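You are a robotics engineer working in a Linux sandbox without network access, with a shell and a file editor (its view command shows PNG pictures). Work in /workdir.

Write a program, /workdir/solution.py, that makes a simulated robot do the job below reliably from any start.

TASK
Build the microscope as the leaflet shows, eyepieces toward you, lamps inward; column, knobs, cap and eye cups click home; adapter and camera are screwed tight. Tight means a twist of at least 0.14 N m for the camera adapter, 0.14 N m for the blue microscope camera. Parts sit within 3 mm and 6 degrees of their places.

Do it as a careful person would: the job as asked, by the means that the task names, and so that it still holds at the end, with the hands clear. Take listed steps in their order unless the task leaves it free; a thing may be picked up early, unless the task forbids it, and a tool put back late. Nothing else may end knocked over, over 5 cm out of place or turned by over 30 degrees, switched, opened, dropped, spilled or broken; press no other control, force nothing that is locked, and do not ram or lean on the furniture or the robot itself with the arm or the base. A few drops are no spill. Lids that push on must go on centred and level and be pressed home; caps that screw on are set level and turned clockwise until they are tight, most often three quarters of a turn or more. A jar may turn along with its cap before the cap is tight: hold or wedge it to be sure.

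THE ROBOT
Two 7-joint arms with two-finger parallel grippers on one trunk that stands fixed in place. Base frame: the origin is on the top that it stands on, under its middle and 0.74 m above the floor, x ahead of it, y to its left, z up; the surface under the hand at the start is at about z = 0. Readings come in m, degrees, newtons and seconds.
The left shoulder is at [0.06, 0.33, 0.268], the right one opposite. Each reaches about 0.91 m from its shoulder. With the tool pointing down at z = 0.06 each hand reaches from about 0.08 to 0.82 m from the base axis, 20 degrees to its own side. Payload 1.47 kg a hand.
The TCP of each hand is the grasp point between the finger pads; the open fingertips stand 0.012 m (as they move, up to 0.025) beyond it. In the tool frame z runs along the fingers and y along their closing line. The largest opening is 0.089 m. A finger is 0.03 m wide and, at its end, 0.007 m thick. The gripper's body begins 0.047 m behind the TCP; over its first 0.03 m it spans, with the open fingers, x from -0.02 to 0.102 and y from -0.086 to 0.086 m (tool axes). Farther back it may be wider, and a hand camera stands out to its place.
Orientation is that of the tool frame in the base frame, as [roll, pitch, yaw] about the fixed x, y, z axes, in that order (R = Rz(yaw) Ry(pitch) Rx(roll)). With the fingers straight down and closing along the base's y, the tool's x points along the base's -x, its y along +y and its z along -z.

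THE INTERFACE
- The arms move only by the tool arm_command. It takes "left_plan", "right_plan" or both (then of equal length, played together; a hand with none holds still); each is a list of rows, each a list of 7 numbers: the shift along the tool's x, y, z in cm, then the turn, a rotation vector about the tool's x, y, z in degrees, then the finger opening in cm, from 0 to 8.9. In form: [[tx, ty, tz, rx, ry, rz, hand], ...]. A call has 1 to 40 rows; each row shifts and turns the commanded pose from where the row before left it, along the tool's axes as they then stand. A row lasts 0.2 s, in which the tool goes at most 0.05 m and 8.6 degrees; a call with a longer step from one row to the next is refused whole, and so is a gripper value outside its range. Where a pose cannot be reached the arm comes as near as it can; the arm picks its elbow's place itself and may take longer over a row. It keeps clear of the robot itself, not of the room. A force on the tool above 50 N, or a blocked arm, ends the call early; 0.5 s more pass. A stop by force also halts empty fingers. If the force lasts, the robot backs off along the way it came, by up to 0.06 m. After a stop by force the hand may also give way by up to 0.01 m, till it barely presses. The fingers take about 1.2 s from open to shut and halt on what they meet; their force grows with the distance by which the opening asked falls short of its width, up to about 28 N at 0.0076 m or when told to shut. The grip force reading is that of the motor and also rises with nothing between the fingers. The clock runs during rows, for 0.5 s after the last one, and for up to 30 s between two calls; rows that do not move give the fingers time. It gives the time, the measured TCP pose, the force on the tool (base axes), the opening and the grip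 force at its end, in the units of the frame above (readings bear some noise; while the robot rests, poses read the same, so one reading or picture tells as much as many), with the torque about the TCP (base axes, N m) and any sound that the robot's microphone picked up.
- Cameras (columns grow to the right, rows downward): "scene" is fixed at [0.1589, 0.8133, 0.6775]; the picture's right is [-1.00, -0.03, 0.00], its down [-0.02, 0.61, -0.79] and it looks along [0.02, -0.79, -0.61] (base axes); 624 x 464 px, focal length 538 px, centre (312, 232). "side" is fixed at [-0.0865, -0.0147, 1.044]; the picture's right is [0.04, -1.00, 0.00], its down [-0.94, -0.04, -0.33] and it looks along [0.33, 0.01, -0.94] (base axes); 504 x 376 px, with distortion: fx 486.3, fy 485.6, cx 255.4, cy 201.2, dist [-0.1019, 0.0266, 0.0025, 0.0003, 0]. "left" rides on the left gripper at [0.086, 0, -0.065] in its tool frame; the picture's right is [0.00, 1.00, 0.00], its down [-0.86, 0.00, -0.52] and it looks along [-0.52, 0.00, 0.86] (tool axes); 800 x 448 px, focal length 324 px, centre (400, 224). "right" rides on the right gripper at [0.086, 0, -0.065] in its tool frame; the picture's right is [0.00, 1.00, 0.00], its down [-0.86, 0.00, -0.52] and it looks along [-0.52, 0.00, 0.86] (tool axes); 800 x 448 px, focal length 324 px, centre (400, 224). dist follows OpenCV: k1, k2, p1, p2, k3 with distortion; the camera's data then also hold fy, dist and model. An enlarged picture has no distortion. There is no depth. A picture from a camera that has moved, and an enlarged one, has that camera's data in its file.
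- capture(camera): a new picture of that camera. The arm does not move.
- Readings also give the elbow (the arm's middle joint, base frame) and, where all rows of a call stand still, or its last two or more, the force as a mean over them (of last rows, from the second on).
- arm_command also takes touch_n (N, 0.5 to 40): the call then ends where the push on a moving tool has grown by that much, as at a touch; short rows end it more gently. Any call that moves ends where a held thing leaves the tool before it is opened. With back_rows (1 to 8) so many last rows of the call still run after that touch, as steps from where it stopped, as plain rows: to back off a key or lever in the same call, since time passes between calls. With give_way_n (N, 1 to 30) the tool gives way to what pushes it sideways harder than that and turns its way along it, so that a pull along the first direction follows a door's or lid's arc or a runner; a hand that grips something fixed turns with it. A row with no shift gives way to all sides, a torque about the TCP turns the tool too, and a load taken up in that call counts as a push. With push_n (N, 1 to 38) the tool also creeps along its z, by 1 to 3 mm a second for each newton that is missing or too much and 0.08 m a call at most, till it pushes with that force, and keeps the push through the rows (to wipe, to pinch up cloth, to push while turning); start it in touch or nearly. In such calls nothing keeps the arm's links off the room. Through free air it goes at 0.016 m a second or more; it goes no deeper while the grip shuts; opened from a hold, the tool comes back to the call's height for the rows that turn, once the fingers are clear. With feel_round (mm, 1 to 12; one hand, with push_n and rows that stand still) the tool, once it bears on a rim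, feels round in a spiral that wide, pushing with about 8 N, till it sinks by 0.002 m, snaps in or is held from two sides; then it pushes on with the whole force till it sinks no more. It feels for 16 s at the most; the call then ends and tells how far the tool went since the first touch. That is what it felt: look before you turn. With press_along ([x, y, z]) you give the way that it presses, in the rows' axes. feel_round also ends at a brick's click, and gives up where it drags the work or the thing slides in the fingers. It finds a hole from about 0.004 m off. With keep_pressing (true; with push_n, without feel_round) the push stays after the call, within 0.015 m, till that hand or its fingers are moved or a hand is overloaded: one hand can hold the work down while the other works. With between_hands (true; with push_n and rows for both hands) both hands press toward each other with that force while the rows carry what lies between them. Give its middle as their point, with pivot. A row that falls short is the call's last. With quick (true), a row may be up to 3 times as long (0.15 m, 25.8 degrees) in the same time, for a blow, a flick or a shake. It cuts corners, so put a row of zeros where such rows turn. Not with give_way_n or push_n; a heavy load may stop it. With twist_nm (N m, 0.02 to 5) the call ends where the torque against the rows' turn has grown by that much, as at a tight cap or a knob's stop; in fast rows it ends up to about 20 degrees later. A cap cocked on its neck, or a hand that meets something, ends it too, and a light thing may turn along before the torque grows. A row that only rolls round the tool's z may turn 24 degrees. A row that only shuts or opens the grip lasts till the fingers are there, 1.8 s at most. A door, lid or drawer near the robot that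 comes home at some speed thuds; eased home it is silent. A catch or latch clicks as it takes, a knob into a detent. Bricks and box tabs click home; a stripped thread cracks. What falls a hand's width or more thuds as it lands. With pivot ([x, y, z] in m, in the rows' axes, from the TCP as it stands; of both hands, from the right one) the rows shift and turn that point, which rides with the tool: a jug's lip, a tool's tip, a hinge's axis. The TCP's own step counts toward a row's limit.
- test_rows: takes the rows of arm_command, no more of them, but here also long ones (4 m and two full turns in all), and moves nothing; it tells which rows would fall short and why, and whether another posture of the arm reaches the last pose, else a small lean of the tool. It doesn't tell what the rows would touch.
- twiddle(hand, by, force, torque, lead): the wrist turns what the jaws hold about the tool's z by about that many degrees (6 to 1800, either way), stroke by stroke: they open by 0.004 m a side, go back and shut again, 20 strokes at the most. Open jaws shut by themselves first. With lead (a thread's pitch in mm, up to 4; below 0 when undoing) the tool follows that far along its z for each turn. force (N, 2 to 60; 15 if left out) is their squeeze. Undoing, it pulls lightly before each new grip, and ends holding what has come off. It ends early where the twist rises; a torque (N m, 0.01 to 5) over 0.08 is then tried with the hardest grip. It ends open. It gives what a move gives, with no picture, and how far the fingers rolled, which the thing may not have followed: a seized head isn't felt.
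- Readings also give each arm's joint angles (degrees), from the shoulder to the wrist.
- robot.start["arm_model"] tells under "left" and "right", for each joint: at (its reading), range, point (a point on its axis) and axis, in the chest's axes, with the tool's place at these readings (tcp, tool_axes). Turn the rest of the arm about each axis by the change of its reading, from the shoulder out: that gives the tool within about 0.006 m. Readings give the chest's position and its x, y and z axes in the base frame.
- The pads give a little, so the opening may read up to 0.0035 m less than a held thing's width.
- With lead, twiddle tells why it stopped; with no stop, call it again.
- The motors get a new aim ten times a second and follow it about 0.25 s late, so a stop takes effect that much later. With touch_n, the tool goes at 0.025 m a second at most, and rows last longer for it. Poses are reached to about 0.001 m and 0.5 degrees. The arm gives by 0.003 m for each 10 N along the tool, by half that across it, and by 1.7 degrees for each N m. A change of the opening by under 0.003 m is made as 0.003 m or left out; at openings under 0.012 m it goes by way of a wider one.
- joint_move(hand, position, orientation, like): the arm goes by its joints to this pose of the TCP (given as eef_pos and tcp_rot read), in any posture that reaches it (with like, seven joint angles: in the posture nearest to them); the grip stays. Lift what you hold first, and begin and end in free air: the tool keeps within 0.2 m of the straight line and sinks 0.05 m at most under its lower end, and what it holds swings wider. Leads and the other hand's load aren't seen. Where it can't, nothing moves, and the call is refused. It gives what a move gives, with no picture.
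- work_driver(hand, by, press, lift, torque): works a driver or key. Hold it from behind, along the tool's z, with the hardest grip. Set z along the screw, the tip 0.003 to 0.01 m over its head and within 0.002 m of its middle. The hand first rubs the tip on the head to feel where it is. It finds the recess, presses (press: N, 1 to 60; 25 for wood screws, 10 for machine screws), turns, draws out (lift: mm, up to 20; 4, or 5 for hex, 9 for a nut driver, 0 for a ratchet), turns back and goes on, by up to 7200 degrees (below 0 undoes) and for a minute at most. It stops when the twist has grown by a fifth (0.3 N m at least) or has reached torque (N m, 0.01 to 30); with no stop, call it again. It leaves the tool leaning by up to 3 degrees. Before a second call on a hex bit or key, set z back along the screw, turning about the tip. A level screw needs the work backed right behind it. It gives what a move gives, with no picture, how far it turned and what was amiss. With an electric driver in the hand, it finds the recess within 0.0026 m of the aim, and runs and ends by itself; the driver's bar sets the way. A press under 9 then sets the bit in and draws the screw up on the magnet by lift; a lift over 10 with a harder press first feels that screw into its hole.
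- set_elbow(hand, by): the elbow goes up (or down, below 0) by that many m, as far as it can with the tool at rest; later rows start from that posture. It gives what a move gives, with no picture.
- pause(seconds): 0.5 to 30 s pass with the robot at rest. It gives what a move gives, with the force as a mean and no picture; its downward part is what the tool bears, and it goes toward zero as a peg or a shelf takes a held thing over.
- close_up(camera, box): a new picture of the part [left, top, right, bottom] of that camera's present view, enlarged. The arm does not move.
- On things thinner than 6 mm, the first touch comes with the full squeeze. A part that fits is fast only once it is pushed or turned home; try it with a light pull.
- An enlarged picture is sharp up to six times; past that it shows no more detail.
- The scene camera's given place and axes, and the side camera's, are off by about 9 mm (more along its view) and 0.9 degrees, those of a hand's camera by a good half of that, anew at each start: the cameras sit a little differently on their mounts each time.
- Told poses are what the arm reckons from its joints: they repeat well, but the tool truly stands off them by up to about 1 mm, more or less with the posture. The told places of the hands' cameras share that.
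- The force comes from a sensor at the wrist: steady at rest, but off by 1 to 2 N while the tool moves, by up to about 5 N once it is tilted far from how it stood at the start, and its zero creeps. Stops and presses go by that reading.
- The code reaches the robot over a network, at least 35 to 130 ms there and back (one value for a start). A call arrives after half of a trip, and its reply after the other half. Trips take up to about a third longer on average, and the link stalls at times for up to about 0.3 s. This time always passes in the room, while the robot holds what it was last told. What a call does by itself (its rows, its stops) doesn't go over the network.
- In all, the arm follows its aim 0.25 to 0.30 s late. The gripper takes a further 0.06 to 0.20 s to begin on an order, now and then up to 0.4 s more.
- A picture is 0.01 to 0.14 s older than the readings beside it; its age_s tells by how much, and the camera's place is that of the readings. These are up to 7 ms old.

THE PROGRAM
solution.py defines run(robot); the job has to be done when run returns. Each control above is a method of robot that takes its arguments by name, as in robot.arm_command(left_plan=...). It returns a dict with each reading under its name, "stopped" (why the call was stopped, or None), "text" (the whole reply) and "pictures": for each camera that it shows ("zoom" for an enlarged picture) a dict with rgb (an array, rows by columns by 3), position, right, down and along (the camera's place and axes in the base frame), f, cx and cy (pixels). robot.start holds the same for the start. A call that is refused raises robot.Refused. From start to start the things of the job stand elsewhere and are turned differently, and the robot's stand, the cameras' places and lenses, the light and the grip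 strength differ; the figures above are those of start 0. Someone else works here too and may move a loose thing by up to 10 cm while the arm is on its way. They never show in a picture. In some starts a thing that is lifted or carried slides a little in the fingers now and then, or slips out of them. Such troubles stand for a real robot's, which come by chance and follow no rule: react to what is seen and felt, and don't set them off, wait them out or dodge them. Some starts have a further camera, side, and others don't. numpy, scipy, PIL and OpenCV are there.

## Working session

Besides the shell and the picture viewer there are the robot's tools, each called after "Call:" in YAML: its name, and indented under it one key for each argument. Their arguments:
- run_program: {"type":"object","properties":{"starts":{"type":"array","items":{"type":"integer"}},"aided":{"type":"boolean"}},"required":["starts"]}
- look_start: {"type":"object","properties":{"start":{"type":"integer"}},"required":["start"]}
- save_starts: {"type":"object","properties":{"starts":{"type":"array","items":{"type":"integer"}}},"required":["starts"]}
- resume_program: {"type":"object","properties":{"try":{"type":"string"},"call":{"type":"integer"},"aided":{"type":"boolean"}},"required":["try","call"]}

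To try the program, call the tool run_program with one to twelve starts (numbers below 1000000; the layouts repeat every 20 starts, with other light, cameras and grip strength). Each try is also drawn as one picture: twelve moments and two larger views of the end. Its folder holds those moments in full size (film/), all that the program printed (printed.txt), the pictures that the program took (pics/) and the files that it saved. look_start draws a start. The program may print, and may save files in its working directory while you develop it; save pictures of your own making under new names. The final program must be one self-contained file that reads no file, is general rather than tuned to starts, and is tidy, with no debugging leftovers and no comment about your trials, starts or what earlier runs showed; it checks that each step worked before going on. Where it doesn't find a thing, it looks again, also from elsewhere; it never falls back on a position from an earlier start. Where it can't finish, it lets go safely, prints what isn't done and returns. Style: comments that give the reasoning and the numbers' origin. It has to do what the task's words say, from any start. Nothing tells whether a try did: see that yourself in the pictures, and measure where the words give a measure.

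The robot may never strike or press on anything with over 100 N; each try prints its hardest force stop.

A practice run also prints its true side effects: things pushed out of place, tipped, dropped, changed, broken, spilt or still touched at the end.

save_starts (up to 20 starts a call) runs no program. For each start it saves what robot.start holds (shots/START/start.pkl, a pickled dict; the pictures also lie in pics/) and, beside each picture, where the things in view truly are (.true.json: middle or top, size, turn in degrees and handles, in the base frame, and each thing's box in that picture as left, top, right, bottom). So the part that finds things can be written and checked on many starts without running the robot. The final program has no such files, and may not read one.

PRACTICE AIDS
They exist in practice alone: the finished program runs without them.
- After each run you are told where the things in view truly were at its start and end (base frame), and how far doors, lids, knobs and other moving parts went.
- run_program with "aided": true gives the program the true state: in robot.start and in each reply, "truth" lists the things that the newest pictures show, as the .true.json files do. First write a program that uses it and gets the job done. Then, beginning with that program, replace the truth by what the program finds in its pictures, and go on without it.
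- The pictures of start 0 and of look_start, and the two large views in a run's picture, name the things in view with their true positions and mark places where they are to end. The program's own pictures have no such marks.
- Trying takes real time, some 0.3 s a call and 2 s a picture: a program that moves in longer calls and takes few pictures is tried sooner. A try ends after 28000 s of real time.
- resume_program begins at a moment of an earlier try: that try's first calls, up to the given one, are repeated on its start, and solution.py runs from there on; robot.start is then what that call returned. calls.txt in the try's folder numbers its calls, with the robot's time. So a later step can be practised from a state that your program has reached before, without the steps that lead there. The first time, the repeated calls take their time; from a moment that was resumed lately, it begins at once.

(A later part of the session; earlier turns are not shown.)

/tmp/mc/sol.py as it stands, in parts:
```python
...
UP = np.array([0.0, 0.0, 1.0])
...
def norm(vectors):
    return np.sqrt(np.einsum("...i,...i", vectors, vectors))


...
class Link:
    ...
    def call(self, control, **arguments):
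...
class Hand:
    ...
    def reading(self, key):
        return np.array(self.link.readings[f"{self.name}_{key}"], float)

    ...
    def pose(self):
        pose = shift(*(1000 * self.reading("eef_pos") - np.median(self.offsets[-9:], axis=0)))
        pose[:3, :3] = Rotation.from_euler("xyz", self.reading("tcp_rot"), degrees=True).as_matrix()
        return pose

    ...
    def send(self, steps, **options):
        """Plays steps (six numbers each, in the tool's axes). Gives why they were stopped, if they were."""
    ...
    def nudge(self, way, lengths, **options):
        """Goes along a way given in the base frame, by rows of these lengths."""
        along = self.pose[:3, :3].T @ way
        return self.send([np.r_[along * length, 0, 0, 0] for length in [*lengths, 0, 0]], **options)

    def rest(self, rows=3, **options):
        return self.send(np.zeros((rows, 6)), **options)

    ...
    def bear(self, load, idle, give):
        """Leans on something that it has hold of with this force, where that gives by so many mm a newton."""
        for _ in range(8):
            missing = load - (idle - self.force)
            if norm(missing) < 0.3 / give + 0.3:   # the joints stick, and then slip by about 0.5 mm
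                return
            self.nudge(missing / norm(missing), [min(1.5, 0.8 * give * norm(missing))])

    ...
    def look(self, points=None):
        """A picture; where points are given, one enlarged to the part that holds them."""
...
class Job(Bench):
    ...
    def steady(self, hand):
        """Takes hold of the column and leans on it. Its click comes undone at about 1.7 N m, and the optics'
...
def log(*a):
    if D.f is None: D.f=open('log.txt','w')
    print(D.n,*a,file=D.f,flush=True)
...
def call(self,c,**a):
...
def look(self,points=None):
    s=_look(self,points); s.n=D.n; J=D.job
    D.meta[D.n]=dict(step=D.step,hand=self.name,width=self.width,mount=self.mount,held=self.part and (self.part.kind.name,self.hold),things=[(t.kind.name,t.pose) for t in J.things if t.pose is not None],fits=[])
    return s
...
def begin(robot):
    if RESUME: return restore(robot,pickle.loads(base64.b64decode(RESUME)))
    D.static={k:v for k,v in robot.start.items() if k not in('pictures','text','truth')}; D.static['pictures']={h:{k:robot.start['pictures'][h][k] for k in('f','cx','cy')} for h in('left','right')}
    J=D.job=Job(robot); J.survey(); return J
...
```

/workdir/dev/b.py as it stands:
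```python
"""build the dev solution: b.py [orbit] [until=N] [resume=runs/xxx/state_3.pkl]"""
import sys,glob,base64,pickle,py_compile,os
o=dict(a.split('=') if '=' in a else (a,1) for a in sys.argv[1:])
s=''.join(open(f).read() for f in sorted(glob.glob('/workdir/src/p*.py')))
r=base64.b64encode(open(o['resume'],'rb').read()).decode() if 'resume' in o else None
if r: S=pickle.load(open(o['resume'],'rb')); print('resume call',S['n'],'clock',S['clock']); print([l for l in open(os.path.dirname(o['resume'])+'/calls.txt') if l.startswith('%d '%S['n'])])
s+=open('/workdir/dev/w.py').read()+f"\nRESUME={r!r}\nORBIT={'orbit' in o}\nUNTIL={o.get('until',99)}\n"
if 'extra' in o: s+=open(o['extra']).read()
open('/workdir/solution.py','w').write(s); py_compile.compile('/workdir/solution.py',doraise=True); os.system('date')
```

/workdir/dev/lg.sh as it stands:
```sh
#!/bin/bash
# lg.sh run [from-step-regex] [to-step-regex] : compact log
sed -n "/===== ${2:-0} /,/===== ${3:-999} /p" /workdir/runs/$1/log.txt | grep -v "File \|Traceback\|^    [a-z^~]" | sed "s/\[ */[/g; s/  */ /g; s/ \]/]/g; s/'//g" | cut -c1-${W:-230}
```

```bash
cd /workdir; W=175 bash dev/lg.sh 034_start7 14 15 | cut -c1-185 | tail -n +12 | grep -v "SEE\|CREEP" | head -100
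```

```text
603 r 4 {touch_n: 25} t1187 p [356.3 -287. 52.6] y82 F [-0.3 0.3 -0.7] M [-0.09, -0.07, 0.0] w42.0 
604 r 4 t1190 p [355.2 -286.9 92.2] y82 F [-0.2 0.2 -0.7] M [-0.07, -0.06, -0.01] w42.0 
605 r swing t1192 p [275.6 82.8 367.5] y166 F [-0.1 0.2 -0.8] M [-0.07, -0.03, 0.0] w42.0 q [57 -2 6 97 0 85 -104] [LIKE [63. -2. 0. 97. -1. 85. -103.]]
606 l 1 t1193 p [299.5 620.1 349.4] y50 F [-0.4 0. 0.] M [-0.01, -0.1, 0.01] w40.1 
607 l swing t1196 p [372.8 160.7 187.8] y90 F [-6.7 0.8 1.1] M [0.12, -0.29, 1.0] w40.1 q [-14 -4 3 152 73 83 32] 
609 l 14 {touch_n: 4} t1199 p [374.2 108. 173.1] y89 F [-6.7 0.9 1.2] M [0.13, -0.27, 1.0] w40.1 
610 l 1 t1201 p [372.9 106.6 172.7] y90 F [-9.7 0.4 1.2] M [0.1, -0.26, 1.0] w19.9 
611 l 3 t1202 p [372.9 106.6 172.7] y90 F [-10.8 0.8 2.8] M [0.1, -0.22, 1.02] w19.9 
612 l 3 t1203 p [373.1 106.6 172.7] y90 F [-16. 3.3 10.2] M [0.15, -0.16, 1.05] w19.9 
613 l 3 t1204 p [373. 106.7 172.7] y90 F [-14.9 1.5 10.] M [0.18, -0.15, 1.07] w19.9 
614 l 3 t1206 p [373.1 106.7 172.6] y89 F [-15.6 1.6 12.5] M [0.15, -0.11, 1.05] w19.9 
616 r 3 t1207 p [278.3 87.5 362.9] y166 F [-0.1 0.7 -0.9] M [-0.15, -0.04, -0.02] w42.0 
617 r 17 {touch_n: 6} t1211 p [280.2 86.9 295.3] y166 F [-0.2 0.3 -0.6] M [-0.07, -0.06, -0.01] w42.0 
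618 HOLD 618 [0.98] moved [-0.2 -0. 0. 0. -0.1 -0.]
619 r 5 {touch_n: 5} t1213 p [279.6 86.5 288.7] y166 F [0.1 0.1 -0.4] M [-0.05, -0.01, -0.01] w42.0 
625 r 1 t1221 p [280.4 87.4 279.9] y166 F [-0.1 0.4 0.4] M [-0.09, -0.03, 0.0] w46.1 
626 r 6 t1223 p [280.7 87.7 275.7] y166 F [-0.1 0.3 0.4] M [-0.09, -0.03, 0.0] w46.1 
627 r 1 t1225 p [280.4 87.3 276.] y166 F [0.3 0. 0.6] M [-0.08, 0.05, 0.01] w42.0 
628 r 40 {push_n: 2, give_way_n: 1.5, twist_nm: 0.08} t1234 p [280.3 87.2 275.5] y6 F [0.5 0.1 0.8] M [-0.04, 0.01, 0.03] w42.0 q [52 -1 10 110 -1 70 57] 
629 r 19 {push_n: 2, give_way_n: 1.5, twist_nm: 0.08} t1238 p [280.4 87.3 275.3] y-70 F [-0.2 0.2 2.7] M [-0.09, -0.05, 0.0] w42.0 q [50 -1 12 110 0 70 132] 
630 r 14 {touch_n: 2} t1240 p [280.2 87.2 275.3] y-70 F [0. 0.3 0.2] M [-0.09, 0.02, 0.0] w42.0 [TOUCH]
631 r 1 t1241 p [280.2 87.2 275.3] y-70 F [-0.1 0.4 0.1] M [-0.09, -0.03, -0.01] w61.9 
632 r 12 t1244 p [279.7 87.6 274.7] y-160 F [-0.1 0.4 -0.1] M [-0.09, -0.02, -0.01] w61.9 
633 r 3 t1245 p [280.5 87.3 275.6] y-161 F [0. 0.6 0.2] M [-0.12, -0.01, -0.01] w61.9 
634 r 1 t1247 p [280.6 87. 275.6] y-161 F [0.1 0.1 0.6] M [-0.06, -0.01, 0.0] w42.0 
635 r 40 {push_n: 2, give_way_n: 1.5, twist_nm: 0.08} t1258 p [280.4 87. 275.1] y40 F [-1.3 1. 2.4] M [-0.01, -0.02, 0.02] w42.0 q [45 -1 17 111 0 70 23] 
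636 r 28 {push_n: 2, give_way_n: 1.5, twist_nm: 0.08} t1264 p [280.5 87. 274.8] y-72 F [-0.3 -0.2 2.9] M [-0.07, -0.02, 0.0] w42.0 q [43 -1 19 110 0 71 135] 
637 r 1 t1265 p [280.3 86.9 273.9] y-72 F [-0.4 0.3 0.5] M [-0.08, -0.07, -0.01] w61.9 
638 r 12 t1268 p [280.6 86.8 274.3] y-162 F [-0.4 -0.1 0.4] M [-0.04, -0.08, 0.0] w61.9 
639 r 3 t1269 p [280.6 86.8 274.4] y-162 F [0.4 0.6 0.1] M [-0.13, 0.03, 0.0] w61.9 
640 r 1 t1271 p [280.6 86.7 274.4] y-162 F [0.2 0.4 0.3] M [-0.12, 0.0, 0.0] w42.0 
641 r 40 {push_n: 2, give_way_n: 1.5, twist_nm: 0.08} t1283 p [280.2 86.7 273.9] y38 F [-0.4 -0.3 2.6] M [-0.04, -0.01, 0.02] w42.0 q [40 -1 22 111 0 70 24] 
642 r 27 {push_n: 2, give_way_n: 1.5, twist_nm: 0.08} t1289 p [280.2 87. 273.6] y-70 F [0. -0.1 1.1] M [-0.03, -0.05, 0.03] w42.0 q [38 -1 24 111 0 70 133] 
643 r 1 t1290 p [280.2 87. 273.6] y-70 F [-0.1 0. 0.1] M [-0.03, -0.03, 0.0] w61.9 
644 r 12 t1293 p [280.4 87.1 273.] y-160 F [-0.2 0.2 0.2] M [-0.08, -0.06, -0.02] w61.9 
645 r 3 t1294 p [280.4 87.1 273.] y-160 F [0.1 0.3 0.1] M [-0.1, -0.01, 0.0] w61.9 
646 r 1 t1296 p [280.4 86.8 273.6] y-160 F [-0.2 -0.1 0.1] M [-0.04, -0.06, 0.01] w42.0 
647 r 40 {push_n: 2, give_way_n: 1.5, twist_nm: 0.08} t1305 p [280.2 86.6 273.2] y40 F [0. 0.7 0.6] M [-0.11, -0.04, 0.02] w42.0 q [37 -1 25 111 0 70 23] 
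648 r 28 {push_n: 2, give_way_n: 1.5, twist_nm: 0.08} t1311 p [280. 87.4 272.6] y-73 F [-0.8 0.1 2.8] M [-0.13, -0.08, 0.02] w42.0 q [36 -1 26 111 0 70 135] 
649 r 1 t1312 p [280. 86.9 272.2] y-73 F [-0.6 0.4 0.3] M [-0.1, -0.11, -0.01] w61.9 
650 r 12 t1316 p [280.3 87.2 272.3] y-162 F [-0.2 0.3 0.5] M [-0.08, -0.06, -0.01] w61.9 
651 r 3 t1317 p [280.3 87.2 273.2] y-163 F [-0.5 0.4 0.3] M [-0.11, -0.1, -0.01] w61.9 
652 r 1 t1319 p [280.4 87. 273.2] y-163 F [-0.3 0.2 0.6] M [-0.08, -0.06, -0.01] w42.0 
653 r 40 {push_n: 2, give_way_n: 1.5, twist_nm: 0.08} t1320 p [280.3 87.1 273.1] y-175 F [-0.2 0.8 0.9] M [-0.08, -0.01, -0.07] w42.0 q [37 -1 25 111 0 70 -123] [stopped in ro
654 r 3 t1321 p [280.2 87.8 273.2] y-175 F [0.7 -1.3 0.5] M [-0.18, -0.09, 0.0] w42.0 
655 r 3 t1322 p [280.2 89.6 272.8] y-175 F [-0.9 -1.7 0.7] M [-0.25, -0.01, -0.01] w42.0 [heard: pop]
656 r 3 t1324 p [280.5 90.2 272.9] y-175 F [-1.2 -2. 0.5] M [-0.28, -0.04, 0.01] w42.0 
657 r 3 t1325 p [279.9 91. 272.7] y-175 F [-0.2 -2.3 0.] M [-0.35, -0.06, -0.01] w42.0 
658 r 3 t1326 p [280.1 92.4 272.8] y-175 F [-0.8 -3.9 1.2] M [-0.58, 0.01, 0.01] w42.0 
659 r 3 t1327 p [279.9 92.3 272.9] y-175 F [-0.4 -3.6 0.3] M [-0.49, -0.08, 0.01] w42.0 
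660 r 3 t1328 p [279.8 92.3 272.9] y-175 F [-0.3 -3.2 0.2] M [-0.54, -0.06, 0.02] w42.0 
661 r 3 t1330 p [280.1 93.6 273.2] y-175 F [-0.9 -4.6 0.5] M [-0.62, -0.03, 0.04] w42.0 
662 r 2 t1331 p [279.7 93.3 273.1] y-176 F [-0.5 -4.1 0.4] M [-0.63, -0.01, 0.08] w42.0 
663 r 2 t1332 p [279.7 93.6 273.2] y-179 F [-0.6 -4.6 0.7] M [-0.6, -0.04, 0.13] w42.0 
664 r 2 t1333 p [279.7 93.5 273.2] y180 F [-0.9 -3.7 1.2] M [-0.53, 0.02, 0.12] w42.0 
665 r 2 t1334 p [279.8 93.6 273.3] y178 F [-0.8 -4.5 0.4] M [-0.63, 0.06, 0.13] w42.0 
666 r 2 t1335 p [279.7 93.8 273.3] y176 F [-1.2 -5. 1.2] M [-0.63, 0.08, 0.15] w42.0 
667 r 2 t1336 p [279.3 93.7 273.2] y174 F [-0.5 -4.7 1.3] M [-0.61, -0.04, 0.18] w42.0 
668 r 2 t1337 p [279.6 93.5 273.2] y172 F [-1.2 -5. 1.4] M [-0.66, 0.06, 0.18] w42.0 
669 r 2 t1338 p [279.5 93.5 273.4] y170 F [-1. -4.8 1.6] M [-0.69, 0.11, 0.2] w42.0 
670 r 9 t1340 p [279.4 89. 272.7] y170 F [-1.6 -0.5 0.3] M [-0.21, 0.01, 0.08] w42.0 
671 r 1 t1341 p [280.5 89.4 273.] y170 F [-0.2 0.6 0.6] M [-0.13, -0.04, -0.02] w54.0 
672 r 5 t1343 p [279.5 88.7 342.8] y170 F [-0.1 0.7 0.] M [-0.15, -0.04, -0.02] w54.0 
673 FIT None [-3.2 2.6 1.7 -0. 0.1 3.9] head -13.7 -1.5
673 CHOSE left lean 0/0 w 0 yaw 0 to 0 2.1s
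674 l 3 t1346 p [371.6 106.9 172.6] y87 F [-10.1 1.3 1.9] M [0.16, -0.6, 1.12] w19.9 
675 l 3 t1348 p [371.2 107. 172.6] y87 F [-9.6 1.2 1.5] M [0.14, -0.65, 1.13] w19.9 
676 l 3 t1349 p [371.2 106.9 172.6] y87 F [-9.3 1.2 1.5] M [0.16, -0.69, 1.15] w19.9 
677 l 3 t1350 p [371. 106.9 172.6] y87 F [-9.1 1.1 1.4] M [0.14, -0.72, 1.16] w19.9 
678 l 3 t1351 p [370.2 107.2 172.6] y86 F [-8.4 1.4 1.4] M [0.17, -0.8, 1.17] w19.9 
679 l 3 t1352 p [370.2 107.2 172.6] y86 F [-8.5 1.3 1.4] M [0.17, -0.79, 1.16] w19.9 
680 l 3 t1354 p [369.7 107.4 172.7] y86 F [-7.8 0.8 1.4] M [0.14, -0.89, 1.23] w19.9 
681 l 1 t1355 p [369.7 107.4 172.6] y90 F [-7. 1.2 1.3] M [0.12, -0.29, 1.04] w39.6 
682 l 4 t1356 p [372.5 160.8 187.8] y89 F [-7.3 1. 0.9] M [0.07, -0.33, 1.08] w39.6 
683 r swing t1359 p [428.9 -360.5 400.2] y-0 F [0.1 0.5 0.4] M [-0.12, -0.01, -0.02] w54.0 q [-2 -19 -2 108 0 91 -4] 
684 l 1 t1361 p [372.5 160.5 187.7] y89 F [-7.1 0.9 0.9] M [0.07, -0.31, 1.06] w0.0 
685 l 4 t1362 p [373.1 160.6 227.9] y89 F [-7.4 1. 1.1] M [0.09, -0.32, 1.08] w0.0 
686 l swing t1364 p [371. 125.5 300.6] y36 F [-1.7 -0.1 0.7] M [0.03, -0.25, 0.13] w0.0 q [9 -10 2 120 34 91 44] 
687 l swing t1365 p [370.5 90.2 300.5] y0 F [-0.9 0.4 0.1] M [-0.07, -0.15, 0.0] w0.0 q [36 -17 2 122 0 75 38] 
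689 l 14 {touch_n: 6} t1369 p [369.5 89.6 241.8] y0 F [-1.2 -0.2 0.1] M [0.03, -0.19, 0.0] w0.0 
690 l 16 {touch_n: 3} t1372 p [370. 89.7 232.3] y-0 F [-1.9 0.5 0.6] M [-0.05, -0.25, 0.0] w0.0 [TOUCH]
691 l 21 {touch_n: 22} t1376 p [370.4 89.6 232.1] y-0 F [-1.4 0.7 0.9] M [-0.05, -0.11, 0.01] w0.0 [heard: snap, TOUCH]
692 l 5 t1378 p [369.8 90.2 300.3] y0 F [-0.8 0.1 0.] M [-0.03, -0.14, 0.0] w0.0 
693 l swing t1382 p [248.7 89.9 363.8] y180 F [-1. -0.2 0.] M [0.02, -0.18, 0.0] w0.0 q [52 -33 0 124 0 88 -128] 
694 HEAD -1.8 0.6
694 ===== 15 left eyepiece real 1490
```

```bash
cd /workdir; W=175 bash dev/lg.sh 034_start7 11 14 | cut -c1-185 | grep "^[0-9]* l \|=====\|SEE base" | head -60; W=175 bash dev/lg.sh 034_start7 15 99 | cut -c1-175 | grep -v "CREEP" | head -150
```

```text
383 ===== 11 objective real 0
390 l 1 t727 p [299.8 619.6 349.] y50 F [0. 0.3 0.3] M [-0.04, 0.0, 0.0] w88.3 
391 l swing t731 p [364.2 70.9 279.4] y90 F [2.9 -0.3 0.4] M [-0.02, 0.36, 0.21] w88.3 q [50 4 2 104 -19 97 144] 
393 l swing t742 p [339.9 359.4 279.3] y90 F [3. 0. 0.4] M [-0.04, 0.38, 0.21] w88.3 q [20 -36 -1 143 -30 84 116] 
395 l swing t744 p [269.6 270.3 279.4] y90 F [3.1 0. 0.5] M [-0.07, 0.39, 0.23] w88.3 q [39 -38 2 143 -22 96 133] 
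397 l swing t746 p [339.7 181. 279.7] y90 F [2.5 0.3 0.8] M [-0.09, 0.32, 0.18] w88.3 q [45 -15 0 125 -22 93 138] 
399 l swing t748 p [270. 81.3 279.6] y90 F [3. 0.3 0.5] M [-0.1, 0.38, 0.21] w88.3 q [60 -7 1 116 -14 98 153] 
401 l swing t753 p [300.5 621.1 350.] y50 F [0. -0.1 0.5] M [0.01, -0.02, -0.01] w88.3 q [-49 -20 -1 116 0 83 0] 
448 l 1 t869 p [300.4 621.3 350.] y50 F [-0.1 0.2 0.2] M [-0.05, -0.03, 0.01] w40.1 
449 l swing t872 p [373.3 161.2 187.5] y90 F [-6.6 1.3 1.] M [0.08, -0.26, 0.98] w40.1 q [-13 -4 2 152 72 83 32] 
451 l 14 {touch_n: 4} t875 p [373.5 108.4 174.2] y89 F [-6.8 0.8 1.4] M [0.15, -0.25, 1.02] w40.1 
452 l 1 t876 p [372.2 108.3 174.] y90 F [-9.4 1.6 2.1] M [0.11, -0.16, 0.94] w19.9 
453 l 3 t878 p [372.3 108.3 174.] y90 F [-12.7 3.3 6.9] M [0.15, -0.16, 0.96] w19.9 
454 l 3 t879 p [372.3 108.4 174.] y90 F [-12.2 1.5 9.2] M [0.16, -0.11, 0.96] w19.9 
455 l 3 t880 p [372.4 108.4 173.9] y90 F [-14.6 1.6 12.7] M [0.12, -0.06, 0.93] w19.9 
469 ===== 12 head real 314
481 l 3 t927 p [372.4 108.3 173.8] y90 F [-9.9 0.9 5.8] M [0.16, -0.19, 1.09] w19.9 
482 l 3 t928 p [372.5 108.3 173.8] y90 F [-14.2 3.4 9.9] M [0.16, -0.19, 1.08] w19.9 
483 l 3 t929 p [372.5 108.3 173.8] y90 F [-13.9 1.6 12.1] M [0.15, -0.13, 1.08] w19.9 
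484 l 3 t930 p [372.6 108.3 173.8] y90 F [-13.7 1.4 12.2] M [0.18, -0.13, 1.05] w19.9 
485 l 3 t932 p [372.6 108.4 173.8] y90 F [-15.5 1.3 12.5] M [0.1, -0.16, 1.07] w19.9 
501 SEE base [501] True met [0.86] moved [-0.1 -0.2 -0. -0. -0. 0.] at [259.7 90. 24.4 0.1 -0.1 -0.2]
501 ===== 13 camera adapter real 455
514 l 3 t983 p [372.5 108.4 173.7] y90 F [-10.6 1.1 5.2] M [0.14, -0.24, 1.14] w19.9 
515 l 3 t984 p [372.6 108.3 173.8] y90 F [-12.9 3.5 9.] M [0.17, -0.2, 1.12] w19.9 
516 l 3 t986 p [372.7 108.4 173.7] y90 F [-14.7 1.6 12.1] M [0.15, -0.18, 1.19] w19.9 
517 l 3 t987 p [372.7 108.4 173.7] y90 F [-14.5 1.6 11.9] M [0.14, -0.16, 1.15] w19.9 
518 l 3 t988 p [372.6 108.2 173.8] y90 F [-17.1 1.5 15.4] M [0.1, -0.15, 1.14] w19.9 
519 l 3 t989 p [372.6 108.2 173.8] y90 F [-17.1 1.7 15.4] M [0.11, -0.15, 1.12] w19.9 
520 l 3 t990 p [372.5 108.2 173.8] y90 F [-14.4 1.7 11.7] M [0.06, -0.16, 1.07] w19.9 
521 l 3 t992 p [372.5 108.2 173.8] y90 F [-14.4 1.6 11.6] M [0.06, -0.16, 1.07] w19.9 
578 l 3 t1138 p [371.8 108.4 173.5] y88 F [-9.3 1.2 1.3] M [0.13, -0.54, 1.05] w19.9 
579 l 3 t1139 p [371.5 108.5 173.4] y87 F [-8.8 1.1 1.1] M [0.1, -0.6, 1.07] w19.9 
580 l 3 t1140 p [371.3 108.5 173.4] y87 F [-8.6 1. 1.1] M [0.13, -0.62, 1.12] w19.9 
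581 l 3 t1142 p [371.3 108.5 173.4] y87 F [-8.7 1. 1.1] M [0.13, -0.62, 1.09] w19.9 
582 l 3 t1143 p [370.6 108.4 173.9] y87 F [-7.9 1.1 1.2] M [0.14, -0.69, 1.14] w19.9 
583 l 1 t1144 p [370.3 108.5 173.7] y89 F [-6.7 0.8 0.7] M [0.05, -0.26, 1.0] w39.6 
584 l 4 t1145 p [373.8 161.1 187.] y89 F [-6.9 0.7 1.2] M [0.12, -0.29, 1.03] w39.6 
586 l 1 t1151 p [373.8 161. 186.9] y89 F [-7.2 0.7 1.1] M [0.1, -0.3, 1.08] w0.0 
587 l 5 t1153 p [373.7 161.5 267.1] y89 F [-6.8 1.2 1.1] M [0.07, -0.28, 1.01] w0.0 
588 l swing t1155 p [372.8 90.6 300.8] y0 F [-0.8 0.3 0.] M [-0.05, -0.13, -0.01] w0.0 q [36 -16 2 122 0 74 37] 
590 l 14 {touch_n: 6} t1158 p [367.1 89.6 243.1] y0 F [-0.6 0.2 -0.1] M [-0.04, -0.09, 0.02] w0.0 
591 l 17 {touch_n: 3} t1162 p [367.6 89. 233.5] y0 F [-1.1 -0.1 1.] M [0.01, -0.11, -0.02] w0.0 [TOUCH]
592 l 21 {touch_n: 22} t1165 p [368.2 88.8 233.] y0 F [-0.7 -0.1 2.3] M [-0.02, -0.11, -0.01] w0.0 [TOUCH]
593 l 26 {touch_n: 29} t1169 p [369.2 88.9 232.1] y1 F [-2. 0.7 2.] M [0.03, -0.08, 0.01] w0.0 [heard: snap, stopped in row 15 (left hand): the force on the tool passed its li
594 l 5 t1171 p [373.3 89.5 300.5] y0 F [-0.8 -0.1 -0.2] M [0.01, -0.14, -0.01] w0.0 
594 ===== 14 camera real 964
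694 ===== 15 left eyepiece real 1490
694 CHOSE left lean 0/36 w 30 yaw -0 to -2 2.2s
695 l 1 t1388 p [248.9 89.9 363.7] y180 F [-1. -0.1 0.3] M [0.0, -0.17, 0.02] w43.7 
696 l swing t1393 p [198.5 -148.4 121.6] y0 F [-1. 0.3 0.] M [-0.05, -0.17, 0.01] w43.7 q [72 13 2 119 0 48 74] 
697 SEE eyepiece [697] True met [0.99] moved [-1.3 0.9 -0.3 -0.1 -0.1 0.] at [197.1 -147.8 4.7 -0.1 -0.1 -0.]
698 l 18 {touch_n: 6} t1397 p [197.1 -147.5 51.6] y-0 F [-1. 0.6 -0.1] M [-0.1, -0.17, 0.0] w43.7 
699 SEE eyepiece [699] True met [0.96] moved [-0.7 0.1 -0.1 -0.1 0. -0.] at [196.4 -147.8 4.6 -0.1 -0.1 -0.]
699 SEE eyepiece [697, 699] True met [0.98] moved [1.1 0.2 0.6 0.3 -0.3 0.] at [197.5 -147.6 5.1 0.2 -0.4 0.]
700 l 1 t1399 p [197.1 -147.6 51.8] y-0 F [-0.9 0.2 0.] M [-0.07, -0.14, 0.01] w30.0 
701 l 9 {touch_n: 25} t1401 p [197.3 -147.4 79.4] y-0 F [-1.2 0. -0.8] M [-0.02, -0.2, 0.0] w30.0 
702 l 4 t1404 p [197.5 -147.7 119.6] y0 F [-1. 0.2 -0.8] M [-0.04, -0.16, 0.01] w30.0 
703 l swing t1405 p [163.5 -9.6 324.] y-8 F [-2.5 0.6 -0.7] M [-0.07, -0.38, -0.08] w30.0 q [93 -22 -5 124 -23 84 86] [LIKE [98. -22. -9. 124. -24. 85. 87.]]
704 l swing t1407 p [129.8 127.3 324.1] y-2 F [-4.4 1.5 -0.5] M [-0.17, -0.57, -0.13] w30.0 q [142 -58 -16 145 -42 114 124] [LIKE [151. -60. -20. 145. -44. 119. 130.]]
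705 r 1 t1408 p [429.3 -359.9 400.1] y0 F [0.2 0.5 -0.2] M [-0.13, 0.01, -0.02] w40.1 
706 r swing t1410 p [399.7 -170.1 400.] y-10 F [-0.7 0.5 0.6] M [-0.11, -0.04, -0.11] w40.1 q [-2 -15 -2 115 46 100 18] 
707 r swing t1412 p [371.6 19.9 187.7] y-90 F [-1. 0. 0.6] M [-0.09, 0.02, -0.2] w40.1 q [12 0 13 148 104 64 32] [LIKE [26. -0. 0. 148. 104. 64. 32.]]
709 r 14 {touch_n: 4} t1416 p [373.5 73.2 173.3] y-90 F [-0.7 0.6 1.1] M [-0.18, 0.04, -0.13] w40.1 
710 r 1 t1417 p [372.5 73.9 174.] y-90 F [-3.5 0.7 1.5] M [-0.16, 0.05, -0.16] w19.9 
711 r 3 t1418 p [372.6 73.9 174.] y-90 F [-5.4 -0.5 5.8] M [-0.21, 0.11, -0.18] w19.9 
712 r 3 t1419 p [372.7 73.9 174.] y-90 F [-7.3 -2.6 9.] M [-0.22, 0.16, -0.07] w19.9 
713 r 3 t1420 p [372.8 73.9 173.9] y-90 F [-8. -1.9 10.8] M [-0.2, 0.2, -0.05] w19.9 
714 r 3 t1422 p [372.8 73.9 173.9] y-90 F [-8.4 -0.6 10.6] M [-0.2, 0.19, -0.11] w19.9 
715 r 3 t1423 p [372.8 73.9 173.9] y-90 F [-8.3 -0.5 10.5] M [-0.17, 0.19, -0.09] w19.9 
716 r 3 t1424 p [372.8 73.9 173.9] y-90 F [-8.9 -1.4 12.8] M [-0.18, 0.24, -0.06] w19.9 
717 r 3 t1425 p [372.8 73.9 173.9] y-90 F [-9. -1. 12.3] M [-0.12, 0.23, -0.07] w19.9 
718 r 3 t1426 p [372.8 73.9 173.9] y-90 F [-9.2 0.5 12.] M [-0.12, 0.23, -0.12] w19.9 
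719 SEE microscope head [719] True met [0.83, 0.49, 0.33, 0.25, 0.27, 0.18, 0.17, 0.1, 0.13, 0.14, 0.16] moved [0.5 -0.6 0.1 -0. 0. -0.] at [261. 91.2 122.6 0.1 -0.9 -2.2]
720 l 3 t1429 p [133.9 126.4 320.5] y-2 F [-4.3 1.5 -0.4] M [-0.17, -0.53, -0.1] w30.0 
721 l 17 {touch_n: 6} t1433 p [172.9 125.7 265.2] y-2 F [-4. 1.3 -0.4] M [-0.15, -0.49, -0.07] w30.0 
722 SEE microscope head [719, 722] True met [0.71, 0.35, 0.48, 0.24, 0.27, 0.17, 0.16, 0.12, 0.12, 0.13, 0.16] moved [-0. -0. -0. -0. 0. -0.] at [260.9 91.1 122.6 0.1 -0.9 -2.
722 HOLD 722 [0.84, 0.86, 0.88, 0.87, 0.59, 0.87, 0.88, 0.87, 0.67, 0.87, 0.87, 0.68, 0.62] moved [-0.3 0. -0. 0. 0.1 0.]
723 l 5 {touch_n: 5} t1438 p [177.2 125. 260.7] y-2 F [-4.1 1.9 -0.6] M [-0.22, -0.53, -0.13] w30.0 
728 in off [0.3 -0.6 22.9]
729 l 25 {touch_n: 5} t1449 p [195.6 124.1 235.6] y-2 F [-5. 2. 0.] M [-0.18, -0.54, -0.1] w30.0 [TOUCH]
729 out off [0.6 -0.6 1.]
730 l 1 t1450 p [195.6 124.1 235.5] y-2 F [-4.2 1.5 0.] M [-0.18, -0.53, -0.09] w41.5 
731 l 5 t1452 p [153.7 126. 291.5] y-2 F [-4.1 1.3 -0.5] M [-0.17, -0.56, -0.1] w41.5 
732 SEE microscope head [732] True met [0.82, 0.34, 0.54, 0.31, 0.4, 0.18, 0.17, 0.11, 0.13, 0.18, 0.17] moved [0.5 -0.1 -0.4 -0. 0. -0.2] at [261.2 90.8 122.5 0.1 -0.9 -2.4]
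732 SEE eyepiece [732] True met [0.92] moved [-0.4 0.2 0.2 -0.2 -0.4 -0.] at [222.8 123.2 197. -0.7 -36.4 -2.2]
732 FIT None [-0.1 -0.2 0.8 -0. -0.5 0.2] head -2.1 -0.4
732 ===== 16 right eyepiece real 1606
732 CHOSE left lean 0/36 w 30 yaw -180 to 178 0.9s
733 r 1 t1456 p [372.8 73.9 173.8] y-90 F [-0.5 0.6 0.7] M [-0.11, 0.04, -0.12] w39.6 
734 r 4 t1457 p [371.8 19.9 187.7] y-90 F [-0.9 0.4 0.8] M [-0.11, 0.03, -0.17] w39.6 
735 r swing t1460 p [428.8 -361. 400.6] y-0 F [0.1 0.3 0.1] M [-0.11, 0.0, -0.03] w39.6 q [-5 -19 0 108 0 91 -5] 
736 l 1 t1462 p [153.9 126. 291.3] y-2 F [-3.9 1.5 -0.2] M [-0.19, -0.51, -0.12] w44.4 
737 REFUSED joint_move was refused: it found no way there; nothing moved
738 l swing t1470 p [197.1 -214.4 321.6] y-180 F [-0.7 0.3 0.2] M [-0.05, -0.12, 0.02] w44.4 q [61 18 19 80 -6 84 -100] 
739 l 9 t1471 p [198.1 -215. 299.3] y-180 F [-0.4 0.3 0.1] M [-0.07, -0.08, 0.01] w44.9 [left OOR: row 1 (row 1: the arm would meet the other arm; short by 0.006 m and 0.0 deg
739 PRINT The right eyepiece: the left hand fell 177 mm short.
739 CHOSE left lean 0/36 w 30 yaw -180 to 178 0.1s
740 l 1 t1472 p [198.1 -214.9 299.] y-180 F [-0.5 0.3 -0.2] M [-0.06, -0.08, 0.01] w44.4 
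741 REFUSED joint_move was refused: it found no way there; nothing moved
742 l swing t1474 p [298.1 -214.7 337.7] y-180 F [-0.9 0.3 0.1] M [-0.05, -0.16, 0.0] w44.4 q [55 27 17 64 -8 90 -110] 
743 l swing t1476 p [197.7 -214.5 121.5] y-180 F [-0.9 0.7 0.1] M [-0.1, -0.14, 0.01] w44.4 q [56 25 22 103 -12 53 -96] 
744 SEE eyepiece [744] True met [0.89] moved [0.4 1.6 -0.2 -0.1 0. 0.] at [197.9 -213.2 4.8 -0.1 0. 0.]
745 l 16 {touch_n: 6} t1480 p [197.8 -213.1 51.8] y180 F [-0.4 0.3 -0.2] M [-0.05, -0.08, 0.01] w44.4 
746 SEE eyepiece [746] True met [0.95] moved [0.1 -0.1 0.1 0. -0. 0.] at [198. -213.3 4.9 -0. -0. 0.]
746 SEE eyepiece [744, 746] True met [0.92] moved [-0.2 0.1 0.1 0.1 0. 0.] at [197.8 -213.2 5. 0. 0. 0.]
747 l 1 t1481 p [197.7 -213.1 52.] y180 F [-0.4 0.5 0.2] M [-0.07, -0.08, 0.02] w30.0 
748 l 9 {touch_n: 25} t1484 p [197.4 -212.8 79.7] y180 F [-0.6 0.8 -0.9] M [-0.12, -0.11, 0.0] w30.0 
749 l 4 t1486 p [197.6 -213.1 120.3] y180 F [-0.5 0.3 -0.3] M [-0.06, -0.1, 0.01] w30.0 
750 REFUSED joint_move was refused: it found no way there; nothing moved
751 REFUSED joint_move was refused: it found no way there; nothing moved
752 l 5 t1488 p [198.1 -213.3 133.] y180 F [-0.9 0.4 -0.3] M [-0.08, -0.14, 0.01] w30.0 [left OOR: row 1 (row 1: the arm would meet the other arm; short by 0.013 m and 0.0 deg
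752 PRINT The right eyepiece: the left hand fell 67 mm short.
753 l 3 t1490 p [197.9 -213. 133.5] y180 F [-0.6 0.4 -0.5] M [-0.06, -0.1, 0.0] w30.0 
754 l swing t1492 p [163.1 -74.1 324.6] y173 F [-2.4 1.1 -0.4] M [-0.15, -0.37, -0.09] w30.0 q [73 -12 14 116 -22 79 -94] 
755 l swing t1493 p [127.4 65.7 324.5] y177 F [-4.1 1.7 -0.5] M [-0.19, -0.52, -0.12] w30.0 q [104 -42 2 142 -34 89 -74] 
756 r 1 t1494 p [428.9 -360.5 400.7] y-0 F [0. 0.4 0.1] M [-0.12, -0.01, -0.02] w39.6 
757 r swing t1497 p [371.2 20.2 187.9] y-90 F [-0.2 0.8 1.6] M [-0.24, 0.04, -0.08] w39.6 q [14 0 12 148 104 64 32] [LIKE [26. -0. 0. 148. 104. 64. 32.]]
759 r 14 {touch_n: 4} t1501 p [374.1 73.4 173.3] y-90 F [-0.7 0.4 0.9] M [-0.15, 0.02, -0.13] w39.6 
760 r 1 t1502 p [373. 73.6 174.2] y-90 F [-3.1 0.5 1.2] M [-0.14, 0.05, -0.1] w19.9 
761 r 3 t1503 p [373.1 73.6 174.2] y-90 F [-6.1 -1.5 4.8] M [-0.19, 0.09, -0.17] w19.9 
762 r 3 t1505 p [373.1 73.6 174.1] y-90 F [-7.4 -3. 9.1] M [-0.2, 0.17, -0.09] w19.9 
763 r 3 t1506 p [373.2 73.6 174.1] y-90 F [-7.5 -1.6 8.5] M [-0.14, 0.18, -0.09] w19.9 
764 r 3 t1507 p [373.3 73.6 174.1] y-90 F [-10.1 -2. 11.3] M [-0.15, 0.22, -0.09] w19.9 
765 r 3 t1508 p [373.3 73.6 174.] y-90 F [-9. -1. 12.9] M [-0.2, 0.25, -0.06] w19.9 
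766 SEE microscope head [766] True met [0.83, 0.83, 0.83, 0.32, 0.27, 0.29, 0.18, 0.12, 0.17, 0.18, 0.13] moved [0.7 0.3 -0.1 -0. 0.1 0.1] at [261.3 91.2 122.7 0.1 -0.9 -2.4]
767 l 3 t1511 p [132.3 64.8 320.5] y178 F [-4.3 1.9 -0.6] M [-0.22, -0.55, -0.13] w30.0 
768 l 16 {touch_n: 6} t1515 p [170.4 63.8 266.] y177 F [-3.9 1.8 -0.4] M [-0.22, -0.49, -0.14] w30.0 
769 SEE microscope head [766, 769] True met [0.78, 0.78, 0.78, 0.31, 0.27, 0.23, 0.21, 0.14, 0.14, 0.15, 0.13] moved [0.1 -0.1 -0.1 -0. 0.1 0.] at [261.3 91.1 122.6 0.1 -0.8 -
769 HOLD 769 [0.88] moved [-0.1 -0. -0.1 -0. 0.2 0.]
770 l 5 {touch_n: 5} t1520 p [174.6 63.5 260.3] y177 F [-4.1 1.1 -0.6] M [-0.13, -0.53, -0.06] w30.0 
775 in off [0.5 0.2 23.]
776 l 25 {touch_n: 5} t1531 p [193. 62.7 235.5] y178 F [-5.1 2.1 0.6] M [-0.18, -0.46, -0.11] w30.0 [TOUCH]
776 out off [0.1 0.1 1.1]
777 l 1 t1532 p [193.1 62.7 235.5] y178 F [-4. 1.6 -0.2] M [-0.2, -0.53, -0.11] w41.5 
778 l 5 t1534 p [152.1 65. 291.5] y178 F [-3.8 1.7 0.2] M [-0.18, -0.47, -0.12] w41.5 
779 SEE microscope head [779] True met [0.79, 0.79, 0.79, 0.39, 0.37, 0.24, 0.17, 0.12, 0.1, 0.16, 0.14] moved [1.1 -0.4 -0.1 0. 0. 0.4] at [261.6 91. 122.7 0.1 -0.9 -2.]
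779 SEE eyepiece [779] True met [0.94] moved [0.2 -0.3 0.5 0.2 0.4 -0.] at [220.4 61.3 197.3 -0.5 -35.5 -2.3]
779 FIT None [-0.5 -0. 1.2 -0. 0.3 -0.3] head -1.7 -0.2
779 ===== 17 left eye cup real 1734
779 CHOSE right lean 24/19 w 36 yaw 0 to -29 13.7s
780 r 1 t1551 p [373.2 73.6 173.9] y-90 F [-0.4 0.6 1.2] M [-0.19, 0.03, -0.09] w39.6 
781 r 4 t1552 p [371.4 20.4 187.9] y-89 F [-0.8 1. 0.9] M [-0.16, 0.03, -0.14] w39.6 
782 l swing t1555 p [226.1 342.3 389.8] y-63 F [0.9 0.2 0.] M [-0.02, 0.11, 0.03] w41.5 q [26 -59 0 134 -19 108 -43] 
783 l swing t1557 p [299.5 620.2 390.3] y50 F [-0.3 -0.2 -0.1] M [0.01, -0.05, 0.01] w41.5 q [-49 -19 -1 109 0 89 0] 
784 l 4 t1559 p [300.1 620.1 349.4] y50 F [-0.4 -0.1 0.1] M [0.01, -0.09, 0.01] w41.5 
785 r 1 t1560 p [371.4 20.4 187.9] y-89 F [-0.6 1. 0.7] M [-0.13, 0.04, -0.1] w49.7 
786 r swing t1563 p [276.7 -277.5 104.3] y-0 F [0.2 1. 0.5] M [-0.19, 0.01, 0.06] w49.7 q [-8 -18 18 155 10 66 3] 
787 SEE eye cup [787] True met [0.93] moved [-0.6 1.3 1. 0. -0. -0.] at [267.7 -276. 5. -0. -0. 0.]
788 r 16 {touch_n: 6} t1567 p [276.5 -275.8 34.9] y-0 F [0.4 0.7 0.7] M [-0.16, 0.0, 0.02] w49.7 
789 SEE eye cup [789] True met [0.98] moved [-0.4 -0.2 -0.2 0. -0. 0.] at [267.4 -276.1 4.8 0. -0. 0.]
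789 SEE eye cup [787, 789] True met [0.95] moved [0.3 0.1 0.1 0. -0. -0.] at [267.7 -276. 4.9 0. -0. 0.]
790 r 1 t1568 p [276.7 -275.8 35.1] y0 F [0.7 0.7 1.] M [-0.14, 0.07, 0.01] w33.1 
791 r 4 {touch_n: 25} t1570 p [276.4 -275.9 42.7] y0 F [0.3 0.9 0.2] M [-0.19, 0.01, 0.04] w33.1 
792 r 4 t1572 p [276.2 -276. 83.3] y0 F [0.3 0.9 0.4] M [-0.18, 0.0, 0.04] w33.1 
793 r swing t1575 p [129.1 121.4 458.7] y-29 F [-0.2 0.4 0.2] M [-0.1, -0.03, -0.01] w33.1 q [85 -11 3 95 -14 84 116] [LIKE [89. -11. 0. 95. -15. 84. 117.]]
794 r 7 t1577 p [129.8 121.5 338.1] y-30 F [-0.1 0.4 0.] M [-0.09, -0.02, -0.02] w33.1 
795 l 1 t1578 p [300.1 620. 349.5] y50 F [-0.3 0.2 0.3] M [-0.04, -0.08, 0.0] w41.5 
796 l swing t1581 p [372.9 161.7 187.9] y89 F [-6.8 1.2 1.3] M [0.12, -0.28, 1.02] w41.5 q [-12 -4 1 152 72 83 31] 
798 l 14 {touch_n: 4} t1584 p [373.8 108.6 173.4] y90 F [-7. 1.3 1.1] M [0.09, -0.29, 1.06] w41.5 
799 l 1 t1586 p [372.9 108.5 173.6] y90 F [-9.5 1.3 1.5] M [0.09, -0.27, 0.99] w19.9 
800 l 3 t1587 p [373.1 108.5 173.5] y90 F [-14. 3.2 6.6] M [0.14, -0.27, 1.03] w19.9 
801 l 3 t1588 p [373.1 108.5 173.5] y90 F [-15.1 3.7 9.7] M [0.13, -0.23, 1.02] w19.9 
802 l 3 t1589 p [373.1 108.5 173.5] y90 F [-14.5 1.8 12.3] M [0.13, -0.18, 1.0] w19.9 
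803 l 3 t1590 p [373.1 108.5 173.5] y90 F [-14.5 1.7 12.] M [0.1, -0.18, 1.0] w19.9 
804 l 3 t1592 p [373.2 108.5 173.5] y90 F [-16.1 1.3 12.8] M [0.09, -0.19, 1.0] w19.9 
805 SEE eyepiece [805] True met [0.91] moved [-0. -0.5 0.4 -0. 0. -0.4] at [222.5 122.4 197.1 -0.6 -35.9 -2.3]
806 r 3 t1593 p [132. 121.7 334.] y-30 F [-0.5 0.7 -0.1] M [-0.14, -0.07, -0.04] w33.1 
807 r 16 {touch_n: 6} t1597 p [172.1 119.5 280.1] y-30 F [-0.5 0.9 0.2] M [-0.17, -0.06, -0.05] w35.5 
808 SEE eyepiece [805, 808] True met [0.89] moved [-0.2 -0.4 1.5 -0. -0. -0.6] at [222.3 121.6 198.6 -0.8 -35.9 -2.9]
808 HOLD 808 [0.92] moved [-0.2 -0. 0.3 -0.1 0.1 0.]
809 r 4 {touch_n: 5} t1599 p [175.8 119.3 276.] y-30 F [-0.3 0.4 -0.2] M [-0.09, -0.06, -0.03] w36.0 
810 HOLD 810 [0.89] moved [0. 0. -0. -0.1 -0. 0.]
815 in off [0.4 -0.1 8.1]
816 r 17 {touch_n: 3} t1608 p [185.2 118.9 262.8] y-30 F [-1.1 0.6 0.8] M [-0.11, -0.04, -0.02] w36.0 [TOUCH]
816 out off [-0. 0. 1.3]
817 r 1 t1610 p [185.2 118.9 262.7] y-30 F [-0.4 0.7 0.1] M [-0.13, -0.06, -0.04] w51.6 
818 r 5 t1611 p [144.1 121.1 319.2] y-30 F [-0.4 0.6 0.1] M [-0.13, -0.06, -0.04] w51.6 
819 SEE eyepiece [819] True met [1.0] moved [-0.8 0.5 -0. 0. 0. 0.] at [222.4 122.4 197.2 -0.5 -35.9 -1.9]
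819 SEE eye cup [819] True met [0.93] moved [-0.7 0.6 2.5 -0. 0.1 -0.] at [196.6 123.4 232.8 -0.6 -35.9 -2.]
819 FIT None [-0.1 0.2 2. -0. 0.1 -0.] head -1.7 -0.2
819 CHOSE left lean 36/36 w 27 yaw 113 to 113 2.3s
820 l 1 t1615 p [373.1 108.5 173.4] y90 F [-6.7 1. 1.2] M [0.11, -0.29, 1.01] w39.6 
821 l 4 t1616 p [373. 162. 187.7] y89 F [-7.2 1.2 1.2] M [0.11, -0.31, 1.06] w39.6 
822 r 1 t1618 p [144.3 121.1 319.1] y-30 F [-0.6 0.8 0.4] M [-0.16, -0.08, -0.05] w39.6 
823 r swing t1622 p [257.6 70.8 479.3] y-51 F [-0.6 1. 0.6] M [-0.18, -0.07, -0.01] w39.1 q [42 -6 2 90 36 97 98] 
824 r swing t1624 p [372.2 19.6 267.9] y-90 F [-1. 0.8 0.9] M [-0.15, 0.03, -0.18] w39.6 q [28 -13 -2 147 98 61 47] 
825 r 5 t1626 p [370.7 20.8 187.9] y-90 F [-0.9 0.9 0.9] M [-0.17, 0.02, -0.16] w39.6 
827 r 13 {touch_n: 4} t1629 p [374.4 72.9 175.1] y-91 F [-1.1 0.6 0.8] M [-0.13, 0.02, -0.18] w39.1 
828 r 1 t1630 p [373.3 73.1 174.4] y-90 F [-3. 0.5 0.8] M [-0.11, -0.01, -0.08] w19.9 
829 r 3 t1632 p [373.4 73.1 174.4] y-90 F [-4.8 0.4 3.6] M [-0.22, 0.03, -0.12] w19.9 
830 r 3 t1633 p [373.5 73.1 174.4] y-90 F [-8.2 -2.6 8.3] M [-0.23, 0.06, -0.14] w19.9 
831 r 3 t1634 p [373.5 73.1 174.3] y-90 F [-8.3 -1. 8.3] M [-0.29, 0.05, -0.16] w19.9 
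832 r 3 t1635 p [373.5 73.1 174.3] y-90 F [-8.9 -1.5 10.1] M [-0.27, 0.08, -0.14] w19.9 
833 r 3 t1636 p [373.5 73.1 174.3] y-90 F [-9. -0.3 11.6] M [-0.11, 0.25, -0.04] w19.9 
834 r 3 t1638 p [373.5 73.1 174.3] y-90 F [-9.2 -0.7 11.5] M [-0.08, 0.24, -0.08] w19.9 
835 r 3 t1639 p [373.5 73.1 174.3] y-90 F [-9.2 -0.5 11.4] M [-0.09, 0.25, -0.06] w19.9 
```

```bash
cd /workdir; cat > dev/x9.py <<'E'

def run(robot):
    J=begin(robot); L,R=J.hands
    col=J.built['column']; X_=col.pose[:3,0]
    def show(tag): log(tag,'t%.0f'%J.link.readings['clock'],L.pose[:3,3].round(2).tolist(),(L.idle-L.force),L.reading('moment').round(2).tolist())
    def watch(tag,secs):
        for s in secs:
            J.link.call('pause',seconds=s); show(tag)
    try:
        show('start'); J.steady(L); show('borne'); watch('bear',[1,2,4,8])
        for i in range(3): R.nudge(UP,[3]); show('other moved')
        J.steady(L); show('borne')
        for i in range(3): R.nudge(UP,[-3]); show('other moved')
        R.look(); show('looked'); watch('bear',[15])
        L.bear(4*X_-8*UP,L.idle,0.22); show('light')
        for f,load in ((12,4*X_-8*UP),(18,4*X_-8*UP)):
            L.rest(8,push_n=f,press_along=(L.pose[:3,:3].T@load/norm(load)).tolist(),keep_pressing=True); show('pressed')
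            watch('keep',[1,2,8])
            for i in range(2): R.nudge(UP,[3]); show('other moved')
            R.send([(0,0,0,0,0,2)]*10,give_way_n=1.5); show('other rolled')
            R.send([(0,0,0,0,0,-2)]*10); show('other rolled')
            watch('keep',[20])
        L.rest(); show('rested'); L.bear(np.zeros(3),L.idle,0.22); show('eased')
    except Exception as e:
        log(traceback.format_exc())
E
python3 dev/b.py resume=runs/034_start7/state_13.pkl extra=dev/x9.py
```

```text
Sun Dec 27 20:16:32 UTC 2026
resume call 501 clock 959.9
['501 960.0 s close_up\n']
```

Call:
resume_program:
  try: "034_start7"
  call: 501

```text
start 7: the program ran to its end; ended at 1105 s after 46 calls; force stops 0; side effects: ms column is still touched; picture: runs/035_start7/film.png
truly, at the start (base frame, m): stage plate middle [0.212, 0.252, 0.009], turned -92.0 degrees; stage clip middle [0.203, 0.335, 0.019], turned -90.0 degrees; stage clip middle [0.203, 0.39, 0.019], turned -90.0 degrees; spot lamp middle [0.272, -0.158, 0.045], turned -90.0 degrees; spot lamp middle [0.272, -0.224, 0.045], turned -90.0 degrees; height spacer middle [0.29, 0.225, 0.025], turned -99.0 degrees; focus arm middle [0.34, 0.314, 0.026], turned -90.0 degrees; objective lens middle [0.39, -0.058, 0.03], turned -90.0 degrees; microscope head middle [0.379, -0.178, 0.056], turned -90.0 degrees; eyepiece middle [0.198, -0.148, 0.03], turned -90.0 degrees; eyepiece middle [0.198, -0.214, 0.03], turned -90.0 degrees; microscope column middle [0.37, 0.402, 0.093], turned -90.0 degrees; focus knob middle [0.19, -0.075, 0.021], turned 0.0 degrees; focus knob middle [0.256, -0.065, 0.021], turned 0.0 degrees; column cap middle [0.402, 0.233, 0.011], turned -92.0 degrees;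 rubber eye cup middle [0.2, -0.281, 0.013], turned -98.0 degrees
truly, at the end (base frame, m): stage plate middle [0.261, 0.09, 0.029], turned -92.0 degrees; stage clip middle [0.289, 0.117, 0.038], turned -54.0 degrees; stage clip middle [0.289, 0.063, 0.038], turned -126.0 degrees; spot lamp middle [0.255, 0.148, 0.065], turned -90.0 degrees; spot lamp middle [0.254, 0.033, 0.065], turned 90.0 degrees; height spacer middle [0.374, 0.09, 0.071], turned -90.0 degrees; focus arm middle [0.311, 0.09, 0.113], turned -90.0 degrees; objective lens middle [0.26, 0.09, 0.119], turned -65.0 degrees; microscope head middle [0.248, 0.09, 0.173], turned -90.0 degrees; eyepiece middle [0.198, -0.148, 0.03], turned -88.0 degrees; eyepiece middle [0.198, -0.214, 0.03], turned -90.0 degrees; microscope column middle [0.374, 0.09, 0.113], turned -90.0 degrees; focus knob middle [0.344, 0.059, 0.114], turned 180.0 degrees; focus knob middle [0.344, 0.121, 0.114], turned 180.0 degrees; column cap middle [0.374, 0.09, 0.201], turned -90.0 degrees; rubber eye cup middle [0.2, -0.281, 0.013], turned -98.0 degrees
```

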